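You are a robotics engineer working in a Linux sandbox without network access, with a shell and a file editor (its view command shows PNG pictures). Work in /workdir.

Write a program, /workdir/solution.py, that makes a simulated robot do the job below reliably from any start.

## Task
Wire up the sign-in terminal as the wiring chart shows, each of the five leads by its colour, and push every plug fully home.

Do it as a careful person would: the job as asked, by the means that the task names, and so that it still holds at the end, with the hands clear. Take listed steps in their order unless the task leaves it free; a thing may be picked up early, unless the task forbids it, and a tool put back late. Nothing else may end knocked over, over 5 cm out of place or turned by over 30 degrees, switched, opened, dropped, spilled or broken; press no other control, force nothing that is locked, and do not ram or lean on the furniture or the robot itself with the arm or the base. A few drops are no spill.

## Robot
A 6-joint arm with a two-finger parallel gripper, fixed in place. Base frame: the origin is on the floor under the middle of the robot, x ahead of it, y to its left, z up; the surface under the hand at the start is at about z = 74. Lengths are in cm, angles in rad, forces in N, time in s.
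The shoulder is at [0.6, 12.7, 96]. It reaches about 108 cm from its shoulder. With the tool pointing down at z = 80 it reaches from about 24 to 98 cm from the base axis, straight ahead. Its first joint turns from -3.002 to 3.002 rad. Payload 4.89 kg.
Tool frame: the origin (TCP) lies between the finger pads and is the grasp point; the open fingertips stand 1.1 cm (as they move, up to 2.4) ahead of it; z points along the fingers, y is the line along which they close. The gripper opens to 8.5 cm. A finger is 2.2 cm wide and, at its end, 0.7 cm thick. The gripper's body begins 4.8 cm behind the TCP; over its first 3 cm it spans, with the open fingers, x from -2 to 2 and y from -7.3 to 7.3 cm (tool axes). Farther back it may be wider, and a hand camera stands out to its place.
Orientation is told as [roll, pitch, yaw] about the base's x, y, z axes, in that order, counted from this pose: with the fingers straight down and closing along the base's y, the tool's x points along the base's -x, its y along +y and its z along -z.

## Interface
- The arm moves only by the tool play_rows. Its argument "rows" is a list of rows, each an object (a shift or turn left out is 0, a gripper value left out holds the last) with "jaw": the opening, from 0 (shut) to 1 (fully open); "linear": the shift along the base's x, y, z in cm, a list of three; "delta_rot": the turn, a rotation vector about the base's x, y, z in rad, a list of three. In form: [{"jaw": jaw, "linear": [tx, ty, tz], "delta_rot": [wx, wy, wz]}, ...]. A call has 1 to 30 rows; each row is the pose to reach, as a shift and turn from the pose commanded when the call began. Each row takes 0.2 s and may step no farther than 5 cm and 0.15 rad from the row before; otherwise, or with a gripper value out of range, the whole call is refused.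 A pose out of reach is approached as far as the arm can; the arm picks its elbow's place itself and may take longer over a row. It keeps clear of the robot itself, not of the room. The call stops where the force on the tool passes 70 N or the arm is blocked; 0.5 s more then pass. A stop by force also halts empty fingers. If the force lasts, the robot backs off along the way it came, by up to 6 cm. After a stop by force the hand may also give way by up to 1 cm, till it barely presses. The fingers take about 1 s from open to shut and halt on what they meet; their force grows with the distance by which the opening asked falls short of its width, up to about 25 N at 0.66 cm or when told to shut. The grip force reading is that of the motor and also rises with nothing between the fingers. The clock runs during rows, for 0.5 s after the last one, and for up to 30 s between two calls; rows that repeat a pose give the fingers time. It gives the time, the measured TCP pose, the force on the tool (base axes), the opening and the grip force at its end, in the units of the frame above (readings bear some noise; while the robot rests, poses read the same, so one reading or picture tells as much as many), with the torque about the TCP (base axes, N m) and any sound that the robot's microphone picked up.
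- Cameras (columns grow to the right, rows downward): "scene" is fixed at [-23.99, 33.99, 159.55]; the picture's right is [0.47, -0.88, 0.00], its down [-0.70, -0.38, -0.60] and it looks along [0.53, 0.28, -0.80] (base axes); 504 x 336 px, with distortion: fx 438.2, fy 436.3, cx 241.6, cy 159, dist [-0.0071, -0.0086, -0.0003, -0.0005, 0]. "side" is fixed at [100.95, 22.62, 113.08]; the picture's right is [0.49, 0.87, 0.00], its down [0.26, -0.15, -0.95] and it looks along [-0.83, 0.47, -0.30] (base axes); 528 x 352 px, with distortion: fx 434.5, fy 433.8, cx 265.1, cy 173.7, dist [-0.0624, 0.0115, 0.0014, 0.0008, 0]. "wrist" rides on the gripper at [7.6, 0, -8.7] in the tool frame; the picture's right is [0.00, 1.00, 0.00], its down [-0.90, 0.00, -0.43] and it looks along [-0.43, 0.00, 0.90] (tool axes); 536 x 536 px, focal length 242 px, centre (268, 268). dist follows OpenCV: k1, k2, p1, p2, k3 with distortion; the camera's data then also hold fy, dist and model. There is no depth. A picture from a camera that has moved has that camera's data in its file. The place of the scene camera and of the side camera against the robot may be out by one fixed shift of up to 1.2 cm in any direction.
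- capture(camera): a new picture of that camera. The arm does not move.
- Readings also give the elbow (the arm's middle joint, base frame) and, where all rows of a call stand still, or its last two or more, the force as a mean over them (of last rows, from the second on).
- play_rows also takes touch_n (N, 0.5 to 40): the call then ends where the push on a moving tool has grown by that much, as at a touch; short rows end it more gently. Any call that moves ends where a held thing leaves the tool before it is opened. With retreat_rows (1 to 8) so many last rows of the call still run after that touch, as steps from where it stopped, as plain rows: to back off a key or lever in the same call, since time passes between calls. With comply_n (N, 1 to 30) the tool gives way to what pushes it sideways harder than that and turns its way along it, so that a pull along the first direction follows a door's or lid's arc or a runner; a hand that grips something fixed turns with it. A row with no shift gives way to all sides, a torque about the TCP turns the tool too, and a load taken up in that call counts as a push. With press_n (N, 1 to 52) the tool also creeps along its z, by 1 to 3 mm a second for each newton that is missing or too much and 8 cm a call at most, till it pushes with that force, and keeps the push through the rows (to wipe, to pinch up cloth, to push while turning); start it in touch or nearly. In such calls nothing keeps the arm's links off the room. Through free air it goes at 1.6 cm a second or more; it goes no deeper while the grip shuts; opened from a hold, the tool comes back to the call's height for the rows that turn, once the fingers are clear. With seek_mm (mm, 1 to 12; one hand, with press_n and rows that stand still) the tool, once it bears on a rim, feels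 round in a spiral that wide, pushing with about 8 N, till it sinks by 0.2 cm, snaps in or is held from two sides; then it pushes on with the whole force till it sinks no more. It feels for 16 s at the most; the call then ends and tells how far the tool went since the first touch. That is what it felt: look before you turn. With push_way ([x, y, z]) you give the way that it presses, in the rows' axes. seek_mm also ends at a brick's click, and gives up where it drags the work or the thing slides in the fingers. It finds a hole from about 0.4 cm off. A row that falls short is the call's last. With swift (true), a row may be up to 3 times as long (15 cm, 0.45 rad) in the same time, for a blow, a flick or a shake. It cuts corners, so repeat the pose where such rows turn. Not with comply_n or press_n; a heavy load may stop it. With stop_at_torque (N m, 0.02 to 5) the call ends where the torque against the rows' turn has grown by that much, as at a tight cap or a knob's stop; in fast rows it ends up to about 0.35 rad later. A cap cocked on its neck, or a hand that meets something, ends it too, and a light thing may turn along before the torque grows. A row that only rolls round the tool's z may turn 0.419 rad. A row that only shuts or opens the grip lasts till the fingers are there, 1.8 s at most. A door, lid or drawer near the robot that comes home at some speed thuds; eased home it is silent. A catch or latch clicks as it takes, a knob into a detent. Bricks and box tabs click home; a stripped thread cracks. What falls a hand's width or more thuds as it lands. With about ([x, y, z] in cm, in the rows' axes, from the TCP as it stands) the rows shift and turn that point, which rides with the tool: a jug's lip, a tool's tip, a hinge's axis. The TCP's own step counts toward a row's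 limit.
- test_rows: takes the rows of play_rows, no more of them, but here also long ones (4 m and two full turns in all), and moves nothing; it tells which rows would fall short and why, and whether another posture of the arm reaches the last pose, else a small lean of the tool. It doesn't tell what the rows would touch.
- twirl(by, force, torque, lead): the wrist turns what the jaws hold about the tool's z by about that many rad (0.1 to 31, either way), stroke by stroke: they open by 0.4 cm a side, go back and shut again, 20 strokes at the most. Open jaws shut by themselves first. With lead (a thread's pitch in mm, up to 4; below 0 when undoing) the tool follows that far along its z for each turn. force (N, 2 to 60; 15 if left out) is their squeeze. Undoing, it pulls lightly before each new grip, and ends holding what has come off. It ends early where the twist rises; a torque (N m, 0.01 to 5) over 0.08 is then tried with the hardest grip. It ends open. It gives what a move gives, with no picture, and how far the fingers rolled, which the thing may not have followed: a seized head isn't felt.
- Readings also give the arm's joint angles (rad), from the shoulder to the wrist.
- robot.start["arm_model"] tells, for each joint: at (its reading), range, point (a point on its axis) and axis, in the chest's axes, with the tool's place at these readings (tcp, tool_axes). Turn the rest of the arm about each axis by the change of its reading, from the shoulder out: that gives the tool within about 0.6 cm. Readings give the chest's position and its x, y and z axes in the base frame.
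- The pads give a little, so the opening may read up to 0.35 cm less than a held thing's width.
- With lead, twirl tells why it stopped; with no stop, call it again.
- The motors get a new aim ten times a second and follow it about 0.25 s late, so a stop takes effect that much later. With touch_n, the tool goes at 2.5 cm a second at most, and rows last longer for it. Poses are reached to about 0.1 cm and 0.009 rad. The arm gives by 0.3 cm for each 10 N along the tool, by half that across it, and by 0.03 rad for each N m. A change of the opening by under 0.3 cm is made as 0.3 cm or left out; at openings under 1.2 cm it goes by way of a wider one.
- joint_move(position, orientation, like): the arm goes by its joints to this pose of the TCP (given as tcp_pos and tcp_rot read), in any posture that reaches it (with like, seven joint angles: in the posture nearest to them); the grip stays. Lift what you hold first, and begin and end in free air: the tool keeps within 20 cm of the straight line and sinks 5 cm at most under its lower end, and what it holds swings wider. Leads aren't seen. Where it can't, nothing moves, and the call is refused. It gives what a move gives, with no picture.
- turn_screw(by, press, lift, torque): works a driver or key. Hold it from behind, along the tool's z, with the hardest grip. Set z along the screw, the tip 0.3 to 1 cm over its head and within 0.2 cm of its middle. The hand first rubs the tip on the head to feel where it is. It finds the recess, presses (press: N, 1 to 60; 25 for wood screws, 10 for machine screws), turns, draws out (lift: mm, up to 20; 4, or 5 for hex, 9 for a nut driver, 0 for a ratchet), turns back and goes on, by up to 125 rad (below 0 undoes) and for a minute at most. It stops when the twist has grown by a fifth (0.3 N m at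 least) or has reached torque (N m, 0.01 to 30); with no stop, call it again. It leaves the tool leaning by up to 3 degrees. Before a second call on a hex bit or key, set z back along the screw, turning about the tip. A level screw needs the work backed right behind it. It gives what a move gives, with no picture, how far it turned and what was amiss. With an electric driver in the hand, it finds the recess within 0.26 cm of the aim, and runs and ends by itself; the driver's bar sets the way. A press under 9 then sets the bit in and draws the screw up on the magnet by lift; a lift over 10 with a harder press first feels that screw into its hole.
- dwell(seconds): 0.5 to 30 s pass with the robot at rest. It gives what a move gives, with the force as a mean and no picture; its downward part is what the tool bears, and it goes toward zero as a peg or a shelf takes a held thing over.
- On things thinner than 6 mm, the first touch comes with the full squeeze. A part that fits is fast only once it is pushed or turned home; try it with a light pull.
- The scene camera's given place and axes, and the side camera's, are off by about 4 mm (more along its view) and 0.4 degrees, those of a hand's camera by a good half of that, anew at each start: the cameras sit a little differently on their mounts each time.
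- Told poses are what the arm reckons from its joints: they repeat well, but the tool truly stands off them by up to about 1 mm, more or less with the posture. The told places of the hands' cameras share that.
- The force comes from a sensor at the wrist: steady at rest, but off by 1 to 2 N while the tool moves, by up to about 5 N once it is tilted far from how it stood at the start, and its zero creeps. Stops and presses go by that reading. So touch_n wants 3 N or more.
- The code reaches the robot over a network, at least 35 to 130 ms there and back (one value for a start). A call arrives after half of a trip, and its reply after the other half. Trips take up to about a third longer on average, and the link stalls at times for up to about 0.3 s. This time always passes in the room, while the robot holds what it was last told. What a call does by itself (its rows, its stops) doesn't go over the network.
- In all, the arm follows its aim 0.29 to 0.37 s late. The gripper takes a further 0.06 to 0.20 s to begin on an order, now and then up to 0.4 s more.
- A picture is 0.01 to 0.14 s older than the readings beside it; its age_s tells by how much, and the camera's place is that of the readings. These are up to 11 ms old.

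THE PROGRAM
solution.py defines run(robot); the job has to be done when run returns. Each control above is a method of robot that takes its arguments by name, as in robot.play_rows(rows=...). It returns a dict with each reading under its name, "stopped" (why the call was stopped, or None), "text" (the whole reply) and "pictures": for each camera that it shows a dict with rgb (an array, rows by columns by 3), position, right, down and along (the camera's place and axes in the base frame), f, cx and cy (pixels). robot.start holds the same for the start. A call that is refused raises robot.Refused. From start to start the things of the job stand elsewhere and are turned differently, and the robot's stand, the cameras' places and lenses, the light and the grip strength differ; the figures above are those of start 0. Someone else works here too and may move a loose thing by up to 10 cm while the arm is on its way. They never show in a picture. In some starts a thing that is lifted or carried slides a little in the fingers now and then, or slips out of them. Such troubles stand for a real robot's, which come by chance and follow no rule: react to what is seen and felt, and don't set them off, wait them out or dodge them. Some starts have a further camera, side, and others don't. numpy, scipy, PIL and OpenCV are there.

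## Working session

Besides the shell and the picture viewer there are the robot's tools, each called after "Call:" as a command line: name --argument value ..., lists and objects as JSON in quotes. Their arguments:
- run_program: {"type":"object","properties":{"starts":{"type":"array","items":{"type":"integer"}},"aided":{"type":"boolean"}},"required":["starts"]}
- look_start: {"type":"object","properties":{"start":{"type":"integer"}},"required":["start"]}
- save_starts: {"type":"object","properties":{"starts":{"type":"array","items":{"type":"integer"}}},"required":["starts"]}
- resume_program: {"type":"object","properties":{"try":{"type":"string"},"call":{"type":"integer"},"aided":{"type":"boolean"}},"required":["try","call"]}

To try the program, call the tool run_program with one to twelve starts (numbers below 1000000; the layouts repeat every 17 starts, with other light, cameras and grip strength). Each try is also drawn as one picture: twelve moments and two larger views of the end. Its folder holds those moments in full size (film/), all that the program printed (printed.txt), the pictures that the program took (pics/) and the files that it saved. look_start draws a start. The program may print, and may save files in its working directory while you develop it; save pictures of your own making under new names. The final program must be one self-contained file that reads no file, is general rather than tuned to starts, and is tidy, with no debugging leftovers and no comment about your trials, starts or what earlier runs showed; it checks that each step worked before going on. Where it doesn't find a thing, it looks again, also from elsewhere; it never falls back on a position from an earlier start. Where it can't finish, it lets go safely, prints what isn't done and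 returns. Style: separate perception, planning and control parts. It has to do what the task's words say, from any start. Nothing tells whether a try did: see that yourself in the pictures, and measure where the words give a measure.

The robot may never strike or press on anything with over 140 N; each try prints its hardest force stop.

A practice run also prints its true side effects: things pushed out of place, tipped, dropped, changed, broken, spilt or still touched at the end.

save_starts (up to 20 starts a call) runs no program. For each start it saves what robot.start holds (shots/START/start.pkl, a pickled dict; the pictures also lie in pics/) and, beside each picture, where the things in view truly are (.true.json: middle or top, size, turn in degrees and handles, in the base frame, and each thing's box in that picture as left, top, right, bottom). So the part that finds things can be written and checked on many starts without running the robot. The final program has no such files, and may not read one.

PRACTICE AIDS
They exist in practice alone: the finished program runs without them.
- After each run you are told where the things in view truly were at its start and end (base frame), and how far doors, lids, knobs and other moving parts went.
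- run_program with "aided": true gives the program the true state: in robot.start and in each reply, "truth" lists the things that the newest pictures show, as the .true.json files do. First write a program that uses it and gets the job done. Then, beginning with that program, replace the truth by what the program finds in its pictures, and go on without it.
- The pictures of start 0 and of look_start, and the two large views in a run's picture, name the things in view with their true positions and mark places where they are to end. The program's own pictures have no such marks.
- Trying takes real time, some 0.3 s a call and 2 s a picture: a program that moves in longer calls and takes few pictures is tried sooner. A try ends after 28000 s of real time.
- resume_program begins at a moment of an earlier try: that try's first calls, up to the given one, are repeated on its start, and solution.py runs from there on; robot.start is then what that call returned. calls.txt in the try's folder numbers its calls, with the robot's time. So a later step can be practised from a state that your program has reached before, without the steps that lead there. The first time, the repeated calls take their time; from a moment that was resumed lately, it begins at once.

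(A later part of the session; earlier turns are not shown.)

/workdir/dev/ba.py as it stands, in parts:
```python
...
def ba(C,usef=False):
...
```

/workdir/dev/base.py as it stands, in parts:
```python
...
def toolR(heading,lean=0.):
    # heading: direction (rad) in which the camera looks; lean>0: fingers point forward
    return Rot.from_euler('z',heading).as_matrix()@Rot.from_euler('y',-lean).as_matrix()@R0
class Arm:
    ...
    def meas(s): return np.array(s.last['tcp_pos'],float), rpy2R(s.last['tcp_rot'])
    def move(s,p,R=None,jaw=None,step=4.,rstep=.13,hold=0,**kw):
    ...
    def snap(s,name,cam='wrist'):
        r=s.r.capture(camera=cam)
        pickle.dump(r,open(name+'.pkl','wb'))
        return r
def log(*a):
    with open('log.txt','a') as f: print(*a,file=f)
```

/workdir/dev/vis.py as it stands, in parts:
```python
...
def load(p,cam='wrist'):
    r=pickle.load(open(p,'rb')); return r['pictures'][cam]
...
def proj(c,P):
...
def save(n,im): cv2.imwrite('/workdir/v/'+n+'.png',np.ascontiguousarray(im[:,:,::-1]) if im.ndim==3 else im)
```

View /workdir/v/a.png

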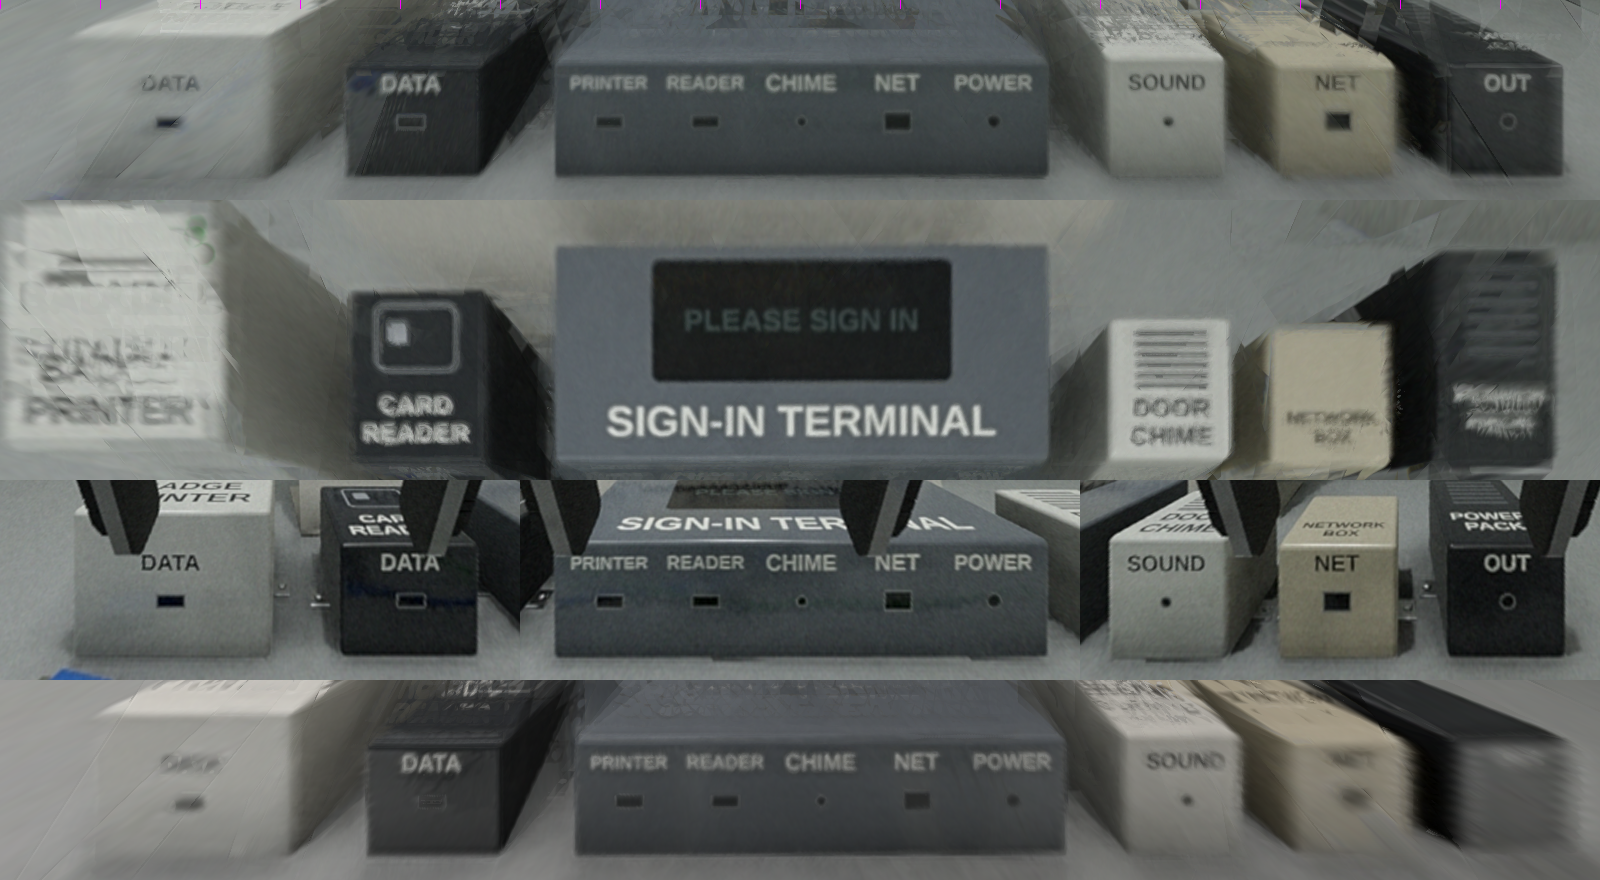

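```bash
cd /workdir; cat dev/base.py > solution.py; cat >> solution.py <<'EOF'
TIP={'red':.9,'blue':.9,'green':1.4,'yellow':1.3,'black':1.0}
def truth(a,col):
    r=a.r.capture(camera='scene')
    return [t for t in r['truth'] if t['name']==col+' plug']
def one(a,col,side,port,lam,tag):
    H=np.pi/2
    t=sorted(truth(a,col),key=lambda t:t['centre'][0])[side]; log(tag,t)
    h=np.radians(t['yaw']+90); h=(h+1)%(2*np.pi)-1; d=np.array([np.cos(h),np.sin(h),0])
    tip=np.array(t['centre'])+d*t['size'][2]/2
    R=toolR(h,lam)
    g=tip-d*(TIP[col]+1.6); g[2]=74.12+1.1*np.sin(lam)
    p=g-R[:,2]*2.42
    a.move([a.p[0],a.p[1]-4,88]); a.move(p+[0,0,6],R,jaw=.38,hold=2); a.snap(tag+'_pre')
    a.move(p,R,step=1.5,hold=1); a.move(p,R,jaw=0,hold=2); a.snap(tag+'_grip')
    pm,Rm=a.meas(); tl=R.T@(tip-pm); log('tip in tool',tl)
    a.move(p+[0,0,7],R,step=2,hold=1); a.snap(tag+'_lift')
    R=toolR(H,lam); q=np.array(port)-R@(tl*[1,0,1])
    a.move(q+[0,-3,4],R,step=2.5,rstep=.1); a.move(q+[0,-1,0],R,step=2,hold=2); r=a.snap(tag+'_front'); log([t for t in r['truth'] if t['name']==col+' plug'])
    r=a.move(q+[0,TIP[col]+.4,0],R,step=.2,touch_n=4); log(r['text']); log('depth',a.meas()[0]-q); a.snap(tag+'_touch')
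    r=a.r.play_rows(rows=[{}]*5,press_n=26,seek_mm=4,push_way=[0,1,0]); a.last=r; a.p,a.R=a.meas(); log(r['text']); log('depth',a.meas()[0]-q); r=a.snap(tag+'_seek'); log([t for t in r['truth'] if t['name']==col+' plug'])
    a.move(a.p,jaw=.35,hold=2); a.move(a.p+[0,-1,5],hold=2); r=a.snap(tag+'_done'); log([t for t in r['truth'] if t['name']==col+' plug'])
def run(robot):
    a=Arm(robot)
    one(a,'red',0,[6.5,77.05,76.97],.35,'r0')
    one(a,'red',1,[21.25,77.05,76.97],.35,'r1')
    one(a,'yellow',1,[52.8,77.05,76.97],.35,'y1')
    one(a,'yellow',0,[30.85,77.05,76.97],.35,'y0')
    a.move([26,66,100],toolR(np.pi/2,0),jaw=1,hold=2); a.snap('end')
EOF
```

```text
(no output)
```

Call:
run_program --starts '[0]' --aided true

```text
start 0: the program ran to its end; ended at 115 s after 78 calls; force stops 0; side effects: none; picture: runs/007_start0/film.png
truly, at the start (base frame, cm): blue lead middle [12.9, 71.0, 74.3]; blue plug middle [33.2, 63.8, 74.6], turned -115.0 degrees; blue plug middle [-8.6, 74.2, 74.6], turned 77.0 degrees; red lead middle [37.7, 58.5, 74.2]; red plug middle [16.1, 53.3, 74.6], turned 104.0 degrees; red plug middle [59.1, 64.1, 74.6], turned -69.0 degrees; green lead middle [23.4, 71.6, 74.4]; green plug middle [45.5, 72.3, 74.6], turned -89.0 degrees; green plug middle [3.2, 63.9, 74.7], turned 132.0 degrees; yellow lead middle [28.5, 61.6, 74.2]; yellow plug middle [6.2, 60.0, 74.6], turned 94.0 degrees; yellow plug middle [50.8, 63.7, 74.6], turned -83.0 degrees; black lead middle [25.7, 67.7, 74.2]; black plug middle [47.7, 67.1, 74.6], turned -91.0 degrees; black plug middle [3.5, 68.2, 74.6], turned 87.0 degrees; blue tray middle [69.0, 7.0, 75.7], turned -90.0 degrees
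truly, at the end (base frame, cm): blue lead middle [12.9, 71.0, 74.3]; blue plug middle [33.2, 63.8, 74.6], turned -114.0 degrees; blue plug middle [-8.6, 74.2, 74.6], turned 77.0 degrees; red lead middle [25.0, 60.6, 75.2]; red plug middle [11.4, 51.8, 74.6], turned 98.0 degrees; red plug middle [21.2, 75.5, 77.1], turned 0.0 degrees; green lead middle [23.4, 71.6, 74.4]; green plug middle [45.5, 72.3, 74.6], turned -89.0 degrees; green plug middle [3.2, 63.9, 74.7], turned 132.0 degrees; yellow lead middle [40.5, 65.2, 75.5]; yellow plug middle [30.8, 75.7, 77.0], turned 0.0 degrees; yellow plug middle [52.8, 75.7, 77.0], turned 0.0 degrees; black lead middle [25.7, 67.7, 74.2]; black plug middle [47.8, 67.2, 74.6], turned -92.0 degrees; black plug middle [3.5, 68.2, 74.6], turned 87.0 degrees; wiring chart middle [22.5, 97.0, 88.7], turned 3.0 degrees
```

```bash
cd /workdir; grep -v -E "^(joint|elbow|chest|tcp_rot|time_s|gripper_w|mean force|finger_f)" runs/007_start0/log.txt | sed "s/'name': //g; s/'size': [^]]*\], //g; s/pics \[\]//; s/, 'foot_top_z'//g" | cut -c1-260 | head -64; cd dev; python3 -c "
from vis import *
D='../runs/007_start0/'
rows=[]
for t in ['r0','r1','y1','y0']:
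    rows.append(np.hstack([cv2.resize(load(D+t+'_'+n+'.pkl')['rgb'][160:380,180:356][::-1,::-1],None,fx=1.5,fy=1.5,interpolation=cv2.INTER_CUBIC) for n in ['grip','lift','front','touch','seek','done']]))
save('a',np.vstack(rows))
"
```

```text
r0 {'red plug', 'centre': [16.1, 53.3, 74.6], 'yaw': 104.0, 'tilt': 90: [74.0, 75.2]}
move [53.93 30.98 88.  ] err [ 0.   -0.03  0.  ] [ 0.002  0.002 -0.   ] F [0.1, 0.0, 0.7] w 8.51 0.0 None 
move [17.05 53.54 82.77] err [ 8.75 -5.34  1.26] [0.123  0.0141 0.6786] F [0.0, -0.4, 0.8] w 3.19 0.1 None 
move [17.05 53.54 76.77] err [ 8.78 -5.34  1.22] [0.1234 0.0168 0.6779] F [-0.9, -0.4, 0.6] w 3.19 0.0 None 
move [17.05 53.54 76.77] err [ 8.78 -5.34  1.23] [0.1234 0.0168 0.6779] F [-1.0, -0.3, 0.8] w 0.0 20.2 None 
tip in tool [-8.75127028 -7.30240825  6.81389964]
move [17.05 53.54 83.77] err [ 8.76 -5.37  1.26] [0.1234 0.0168 0.6779] F [-0.9, 0.1, 0.5] w 0.0 20.1 None 
move [ 6.5  63.49 84.37] err [ 19.31 -15.32   0.65] [ 0.115 -0.112  2.49 ] F [-1.0, 0.1, 0.6] w 0.0 20.7 None 
move [ 6.5  65.49 80.37] err [ 19.5  -15.5    0.71] [ 0.1338 -0.1223  2.499 ] F [-0.4, -0.8, 0.9] w 0.0 20.5 None 
[{'red plug', 'centre': [16.1, 53.3, 74.6], 'yaw': 104.0, 'tilt': 90: [74.0, 75.2]}, {'red plug', 'centre': [59.1, 64.1, 74.6], 'yaw': -69.0, 'tilt': 90: [74.0, 75.2]}]
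move [ 6.5  67.79 80.37] err [ 19.51 -17.58   0.67] [ 0.1338 -0.1223  2.499 ] F [-0.8, -0.7, 0.8] w 0.0 19.7 None 
tcp_pos: [26.01, 50.21, 81.04]
wrist_force: [-0.8, -0.7, 0.8]
ft_torque: [0.09, -0.16, -0.01]
out of reach, approached as far as the arm can: row 2 (row 2: joint 6 at its end (1 is at the shoulder); short by 0.4 cm and 0.017 rad)
depth [ 19.51       -16.28282425   0.67      ]
tcp_pos: [26.12, 51.52, 81.07]
wrist_force: [-0.4, -0.1, 0.3]
ft_torque: [0.01, -0.09, -0.01]
out of reach, approached as far as the arm can: row 5 (row 5: joint 6 at its end (1 is at the shoulder); short by 0.0 cm and 0.0 rad)
depth [ 19.62       -14.97282425   0.7       ]
[{'red plug', 'centre': [16.1, 53.3, 74.6], 'yaw': 104.0, 'tilt': 90: [74.0, 75.2]}, {'red plug', 'centre': [59.1, 64.1, 74.6], 'yaw': -69.0, 'tilt': 90: [74.0, 75.2]}]
move [26.12 51.52 81.07] err [0. 0. 0.] [0. 0. 0.] F [-0.5, -0.1, 0.4] w 2.99 0.0 None 
move [26.12 50.52 86.07] err [-0.05  0.08 -0.02] [-0.0055 -0.0101 -0.0005] F [-0.6, -0.2, -0.2] w 2.99 0.1 None 
[{'red plug', 'centre': [16.1, 53.3, 74.6], 'yaw': 104.0, 'tilt': 90: [74.0, 75.2]}, {'red plug', 'centre': [59.1, 64.1, 74.6], 'yaw': -69.0, 'tilt': 90: [74.0, 75.2]}]
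r1 {'red plug', 'centre': [59.1, 64.1, 74.6], 'yaw': -69.0, 'tilt': 90: [74.0, 75.2]}
move [26.12 46.52 88.  ] err [-0.11  0.12 -0.04] [-0.0047 -0.0107 -0.0085] F [-0.3, -0.5, 0.4] w 2.99 0.0 None 
move [58.19 63.75 82.77] err [-0.06  0.08 -0.09] [ 0.0068  0.0058 -0.0054] F [0.7, 0.0, -1.0] w 3.28 0.1 None 
move [58.19 63.75 76.77] err [-0.05  0.13 -0.08] [ 0.0069  0.0058 -0.0074] F [0.6, -0.4, -0.7] w 3.28 0.1 None 
move [58.19 63.75 76.77] err [-0.05  0.13 -0.06] [ 0.0069  0.0058 -0.0074] F [0.7, -0.3, 0.0] w 1.72 25.1 None 
tip in tool [-2.39997332 -0.13864554  3.12223843]
move [58.19 63.75 83.77] err [-0.09  0.12 -0.08] [ 0.0069  0.0058 -0.0074] F [1.0, -0.2, -1.7] w 1.72 25.0 None 
move [21.25 70.72 83.08] err [-0.09  0.13 -0.05] [-0.0039  0.0132 -0.006 ] F [1.5, -0.2, 0.2] w 1.72 24.5 None 
move [21.25 72.72 79.08] err [-0.12  0.11 -0.03] [-0.004   0.0113 -0.0047] F [0.8, -0.5, 0.2] w 1.72 25.0 None 
[{'red plug', 'centre': [10.3, 52.3, 74.6], 'yaw': 50.0, 'tilt': 90: [74.0, 75.2]}, {'red plug', 'centre': [21.1, 73.8, 76.9], 'yaw': -1.0, 'tilt': 90: [76.3, 77.5]}]
move [21.25 75.02 79.08] err [-0.14 -1.4  -0.06] [-0.004   0.0113 -0.0047] F [0.7, -0.1, -0.2] w 1.72 25.0 stopped in row 6: the force on the tool changed by as much as was asked; the commanded pose now lies on the row's line, as far along as the tool got 
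tcp_pos: [21.11, 73.62, 79.02]
wrist_force: [0.7, -0.1, -0.2]
ft_torque: [0.04, 0.11, 0.05]
stopped in row 6: the force on the tool changed by as much as was asked; the commanded pose now lies on the row's line, as far along as the tool got
tcp_pos: [21.11, 73.62, 79.02]
wrist_force: [0.7, -0.1, -0.2]
ft_torque: [0.04, 0.11, 0.05]
stopped in row 6: the force on the tool changed by as much as was asked; the commanded pose now lies on the row's line, as far along as the tool got
depth [-0.14       -0.10492184 -0.06      ]
tcp_pos: [21.25, 74.74, 79.36]
wrist_force: [-0.6, -3.1, 1.0]
ft_torque: [0.17, 0.05, 0.04]
the tool went since the first touch: [0.08, 0.9, 0.26]
heard: snap
stopped in row 5: it sank and bears again, or is held from two sides; the commanded pose is now the measured one
depth [0.         1.01507816 0.28      ]
[{'red plug', 'centre': [10.3, 52.3, 74.6], 'yaw': 49.0, 'tilt': 90: [74.0, 75.2]}, {'red plug', 'centre': [21.2, 75.5, 77.2], 'yaw': 0.0, 'tilt': 85: [76.4, 78.0]}]
move [21.25 74.74 79.36] err [-0.01  0.07 -0.07] [0. 0. 0.] F [0.5, -0.5, -0.2] w 2.99 0.0 None 
move [21.25 73.74 84.36] err [ 0.02  0.03 -0.06] [0. 0. 0.] F [0.6, 0.3, 0.1] w 2.99 0.1 None 
[{'red plug', 'centre': [10.3, 52.3, 74.6], 'yaw': 49.0, 'tilt': 90: [74.0, 75.2]}, {'red plug', 'centre': [21.2, 75.5, 77.1], 'yaw': 0.0, 'tilt': 87: [76.4, 77.8]}]
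y1 {'yellow plug', 'centre': [50.8, 63.7, 74.6], 'yaw': -83.0, 'tilt': 90: [74.0, 75.2]}
move [21.25 69.74 88.  ] err [ 0.02  0.06 -0.04] [ 0.002 -0.    -0.002] F [0.6, -0.3, 0.2] w 2.99 0.0 None 
move [49.63 63.56 82.77] err [ 0.01  0.01 -0.02] [-0.002   0.0008 -0.0009] F [0.5, -0.1, -0.9] w 3.32 0.1 None 
move [49.63 63.56 76.77] err [ 0.02  0.03 -0.07] [-0.002   0.0008  0.0011] F [1.0, -0.4, -0.9] w 3.28 0.1 None 
move [49.63 63.56 76.77] err [ 0.03  0.03 -0.06] [-0.002   0.0008  0.0011] F [1.1, -0.5, -0.4] w 1.41 24.6 None 
tip in tool [-2.7473816  -0.02975097  3.24905236]
move [49.63 63.56 83.77] err [ 0.03  0.03 -0.02] [-0.002   0.0008  0.0011] F [0.4, -0.7, -1.5] w 1.41 24.6 None 
move [52.8  70.36 83.08] err [-0.06  0.08 -0.03] [ 0.006  -0.     -0.0038] F [0.5, -0.9, 0.0] w 1.41 24.1 None 
```

View /workdir/v/a.png

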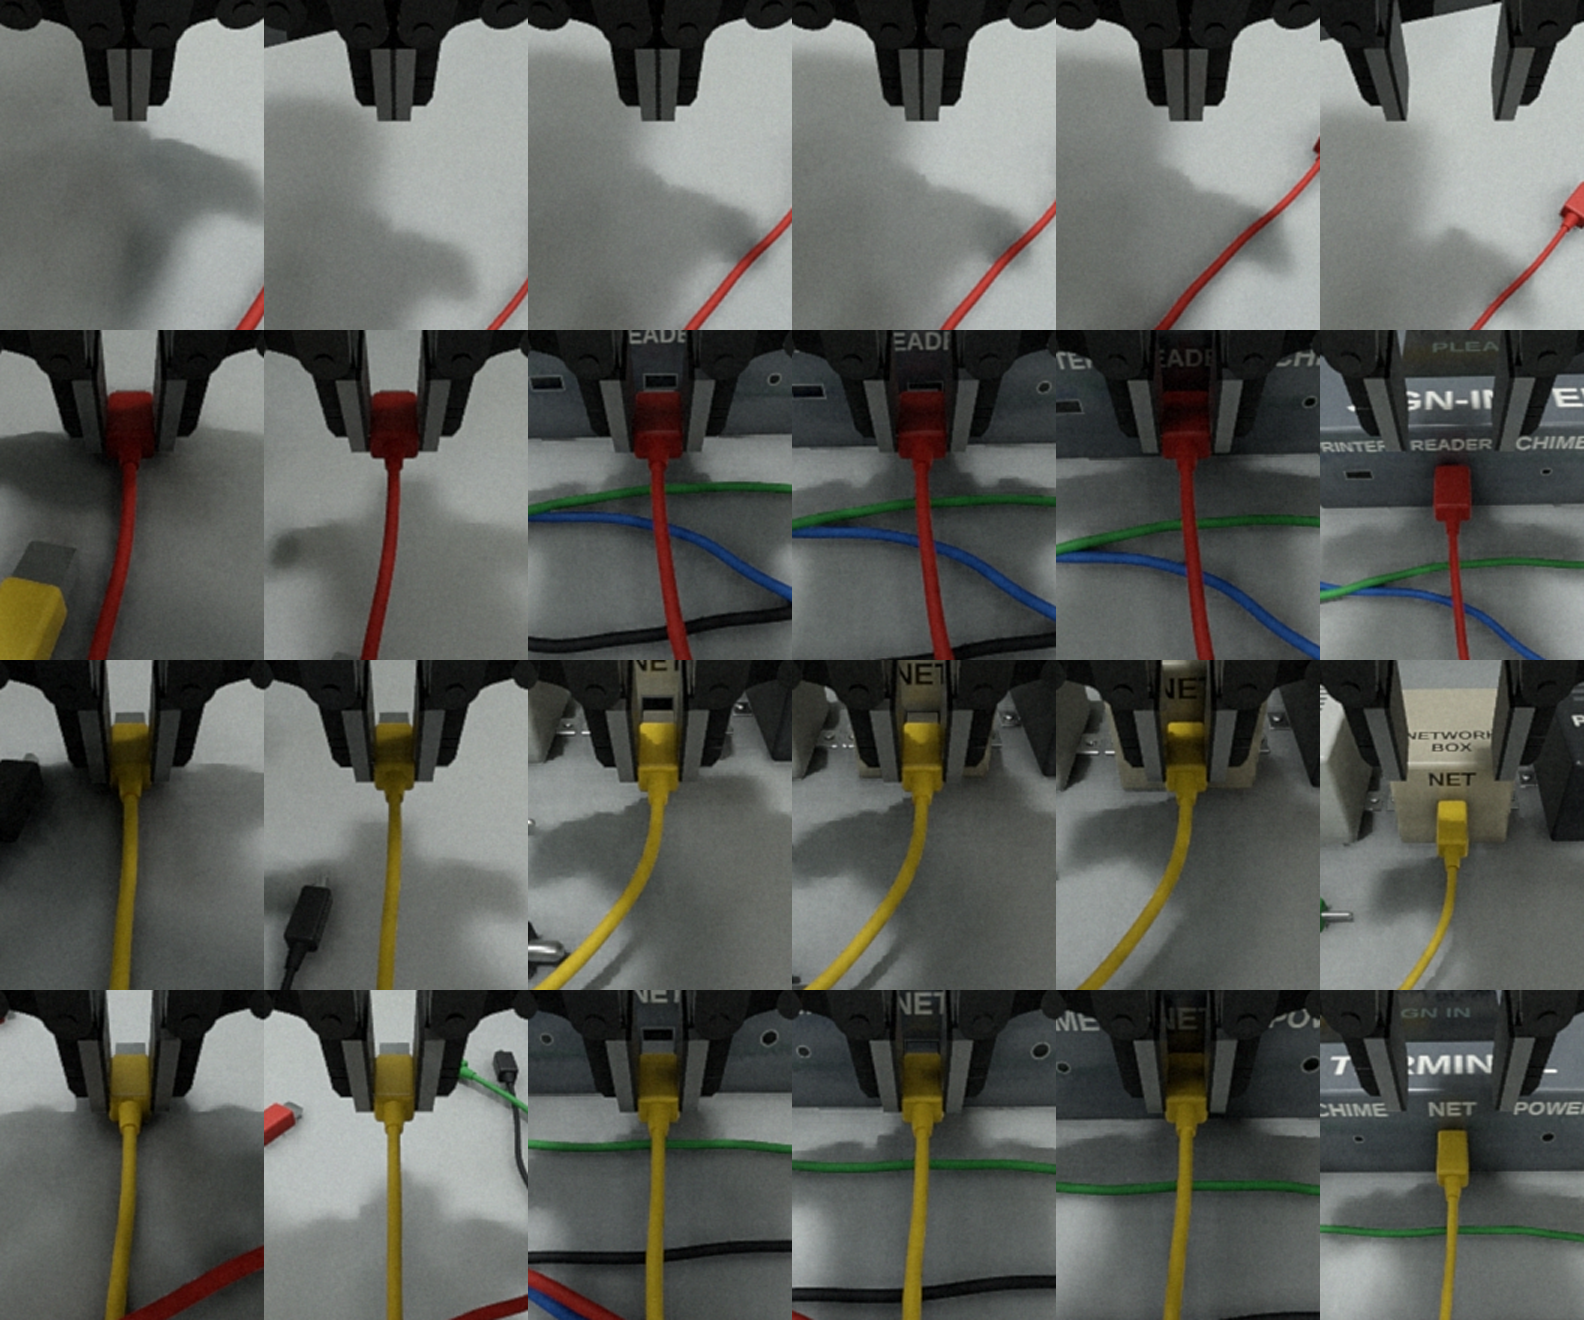

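```bash
cd /workdir; grep -v -E "^(joint|elbow|chest|tcp_rot|time_s|gripper_w|finger_f|tcp_pos|move|stopped)" runs/007_start0/log.txt | sed "s/'name': //g; s/'size': [^]]*\], //g; s/pics \[\]//; s/, 'foot_top_z'//g" | cut -c1-220 | tail -n +31; sed -n '50,60p' runs/007_start0/calls.txt | tr '\n' ';'
```

```text
y1 {'yellow plug', 'centre': [50.8, 63.7, 74.6], 'yaw': -83.0, 'tilt': 90: [74.0, 75.2]}
tip in tool [-2.7473816  -0.02975097  3.24905236]
[{'yellow plug', 'centre': [15.5, 60.0, 74.6], 'yaw': 89.0, 'tilt': 90: [74.0, 75.2]}, {'yellow plug', 'centre': [52.8, 73.5, 76.9], 'yaw': 0.0, 'tilt': 92: [76.2, 77.6]}]
wrist_force: [0.8, -2.2, 0.2]
ft_torque: [0.12, 0.08, 0.04]
wrist_force: [0.8, -2.2, 0.2]
ft_torque: [0.12, 0.08, 0.04]
depth [-0.01        0.32490824 -0.05      ]
wrist_force: [1.0, -2.8, 0.2]
mean force: [0.45, -10.38, 1.33]
ft_torque: [0.16, 0.15, 0.07]
the tool went since the first touch: [0.02, 1.02, 0.2]
heard: snap
depth [0.04       1.42490824 0.18      ]
[{'yellow plug', 'centre': [16.2, 60.0, 74.6], 'yaw': 90.0, 'tilt': 90: [74.0, 75.2]}, {'yellow plug', 'centre': [52.8, 75.7, 77.1], 'yaw': 0.0, 'tilt': 88: [76.4, 77.8]}]
[{'yellow plug', 'centre': [16.2, 60.0, 74.6], 'yaw': 90.0, 'tilt': 90: [74.0, 75.2]}, {'yellow plug', 'centre': [52.8, 75.7, 77.0], 'yaw': 0.0, 'tilt': 89: [76.4, 77.7]}]
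y0 {'yellow plug', 'centre': [16.2, 60.0, 74.6], 'yaw': 90.0, 'tilt': 90: [74.0, 75.2]}
tip in tool [-2.72562605  0.11        3.29433797]
[{'yellow plug', 'centre': [30.8, 73.5, 77.0], 'yaw': 0.0, 'tilt': 93: [76.2, 77.7]}, {'yellow plug', 'centre': [52.8, 75.7, 77.0], 'yaw': 0.0, 'tilt': 89: [76.4, 77.7]}]
wrist_force: [0.9, -2.5, 0.0]
ft_torque: [0.04, 0.1, 0.05]
wrist_force: [0.9, -2.5, 0.0]
ft_torque: [0.04, 0.1, 0.05]
depth [ 0.01  0.3  -0.09]
wrist_force: [0.5, -2.2, -0.8]
mean force: [1.1, -11.01, 1.29]
ft_torque: [0.15, 0.03, -0.01]
the tool went since the first touch: [0.0, 1.06, 0.22]
heard: snap
depth [0.   1.46 0.16]
[{'yellow plug', 'centre': [30.8, 75.7, 77.1], 'yaw': 0.0, 'tilt': 89: [76.4, 77.7]}, {'yellow plug', 'centre': [52.8, 75.7, 77.0], 'yaw': 0.0, 'tilt': 89: [76.4, 77.7]}]
[{'yellow plug', 'centre': [30.8, 75.7, 77.0], 'yaw': 0.0, 'tilt': 89: [76.4, 77.7]}, {'yellow plug', 'centre': [52.8, 75.7, 77.0], 'yaw': 0.0, 'tilt': 89: [76.4, 77.7]}]
50 77.0 s capture;51 79.4 s play_rows;52 79.6 s capture;53 83.5 s play_rows;54 83.6 s capture;55 85.3 s play_rows;56 86.8 s play_rows;57 86.9 s capture;58 87.0 s capture;59 88.2 s play_rows;60 91.8 s play_rows;
```

View /workdir/runs/007_start0/film.png

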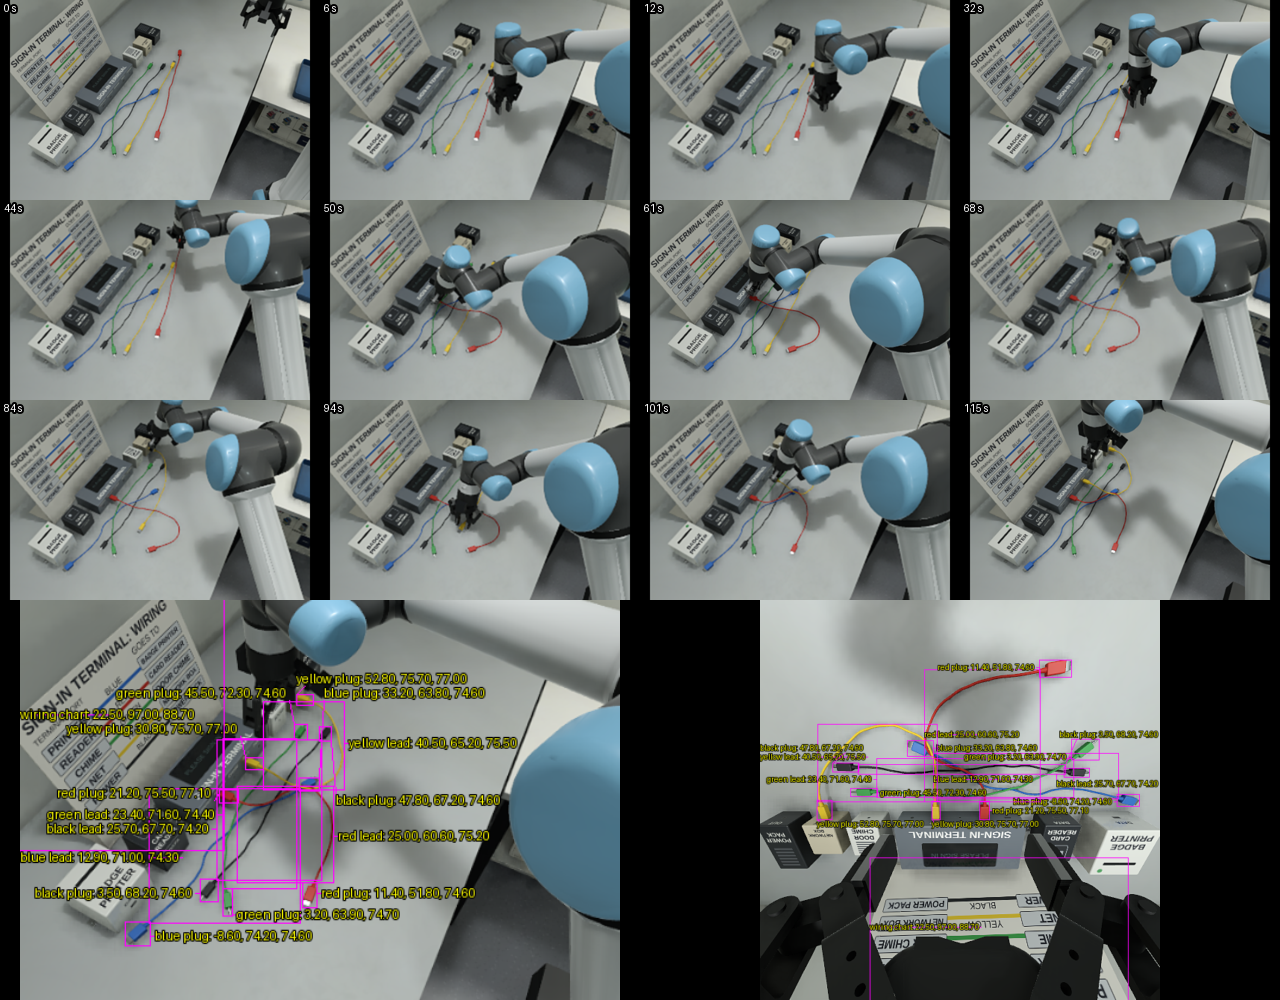

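```bash
cd /workdir
cd dev; python3 -c "
from vis import *
import re,glob
from scipy.spatial.transform import Rotation as Rot
np.set_printoptions(precision=3,suppress=True,linewidth=150)
# told camera pose minus told tool pose
for f in sorted(glob.glob('../shots/1[45]/start.pkl')):
    d=pickle.load(open(f,'rb')); print(d['tcp_pos'],d['arm_model']['tcp'],d['pictures']['wrist']['position'])
D='../runs/003_start0/'
P={'port0':[-.03,71,84.05],'port12':[11.98,71,84.02],'port22':[21.97,71.02,84],'port32':[32.02,70.99,84.03],'port46':[45.95,71.04,84.05],'port56':[55.97,71,83.99],'plug0':[49.98,63.97,83.99],'plug1':[58.97,62.03,84],'plug2':[33.01,61.97,84.02],'plug3':[15.94,50.98,84.02]}
for n,p in P.items():
    c=load(D+n+'.pkl'); M=np.array([c['right'],c['down'],c['along']]); print(n,M@(p-c['position']),c['right'])
for i in [0,1,3,7,9,13,15]:
    D=glob.glob(f'../runs/00[45]_start{i}')[0]
    r=pickle.load(open(D+'/over2.pkl','rb')); c=r['pictures']['wrist']; s=''
    bg=np.median(c['rgb'][20:200].reshape(-1,3),0)
    for t in r['truth']:
        if 'plug' in t['name']:
            u=proj(c,np.array([t['centre']])+[0,0,.3])[0].astype(int)
            if 3<u[0]<532 and 3<u[1]<300: s+=' %s%s'%(t['name'][:3],(np.median(c['rgb'][u[1]-2:u[1]+2,u[0]-2:u[0]+2].reshape(-1,3),0)/bg).round(2))
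    print(i,bg,s)
"; python3 -c "
from PIL import ImageFont, features; import PIL; print(PIL.__version__, features.check('freetype2'), type(ImageFont.load_default(20)))"
```

```text
[37.13, 38.45, 100.75] [37.1, 38.47, 4.74] [ 29.52  38.51 109.46]
[-4.67, 55.81, 109.37] [-4.7, 55.8, 13.35] [-12.39  55.82 117.98]
port0 [ 0.005  3.094 11.084] [-1.     0.002 -0.   ]
port12 [ 0.018  3.061 11.073] [-1.     0.002  0.   ]
port22 [ 0.031  3.091 11.075] [-1.     0.002 -0.   ]
port32 [-0.029  3.057 11.091] [-1.     0.002  0.   ]
port46 [ 0.038  3.106 11.091] [-1.     0.002  0.   ]
port56 [ 0.005  3.079 11.101] [-1.     0.002  0.   ]
plug0 [ 0.039  3.067 11.079] [-1.     0.003  0.001]
plug1 [ 0.039  3.065 11.078] [-1.     0.003  0.001]
plug2 [-0.028  3.096 11.105] [-1.     0.004  0.001]
plug3 [ 0.018  3.068 11.093] [-1.     0.003  0.001]
0 [168. 173. 171.]  blu[0.4  0.67 1.07] blu[0.33 0.59 1.01] red[1.15 0.58 0.55] red[0.99 0.34 0.31] gre[0.22 0.51 0.27] gre[0.49 0.92 0.53] yel[1.32 1.14 0.47] yel[1.22 1.04 0.34] bla[0.19 0.2  0.2 ] bla[0.29 0.3  0.32]
1 [174. 180. 189.]  blu[0.3  0.58 1.  ] red[1.3  0.57 0.55] red[1.02 0.31 0.28] gre[0.31 0.75 0.38] gre[0.4  0.9  0.49] yel[1.44 1.24 0.46] yel[1.18 1.01 0.29] bla[0.26 0.27 0.29] bla[0.34 0.35 0.37]
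3 [181. 171. 156.]  blu[0.31 0.6  1.04] blu[0.37 0.65 1.11] red[1.13 0.41 0.36] red[1.1  0.37 0.32] gre[0.35 0.8  0.39] gre[0.4  0.89 0.46] yel[1.17 1.01 0.37] yel[1.15 0.98 0.26] bla[0.28 0.28 0.28] bla[0.26 0.27 0.26]
7 [161. 172. 179.]  blu[0.33 0.61 1.04] blu[0.4  0.69 1.12] red[1.17 0.5  0.48] red[0.97 0.26 0.23] gre[0.27 0.61 0.32] gre[0.32 0.69 0.39] yel[0.92 0.76 0.26] bla[0.31 0.31 0.32] bla[0.2  0.21 0.22]
9 [172. 181. 186.]  blu[0.37 0.65 1.1 ] blu[0.31 0.61 1.06] red[1.12 0.37 0.35] red[1.12 0.41 0.38] gre[0.37 0.8  0.44] gre[0.37 0.84 0.46] yel[1.02 0.86 0.28] bla[0.24 0.25 0.26] bla[0.24 0.25 0.28]
13 [153. 157. 153.]  blu[0.34 0.58 1.02] blu[0.31 0.6  1.07] red[1.11 0.37 0.33] red[1.01 0.28 0.23] gre[0.18 0.5  0.21] gre[0.35 0.82 0.41] yel[1.4  1.19 0.43] yel[1.26 1.08 0.3 ] bla[0.2  0.19 0.19] bla[0.14 0.13 0.15]
15 [162. 171. 172.]  blu[0.37 0.65 1.1 ] red[1.08 0.35 0.31] red[0.93 0.23 0.2 ] gre[0.34 0.78 0.4 ] gre[0.43 0.89 0.49] yel[1.17 0.99 0.37] bla[0.25 0.27 0.27] bla[0.3  0.32 0.33]
12.3.0 True <class 'PIL.ImageFont.FreeTypeFont'>
```

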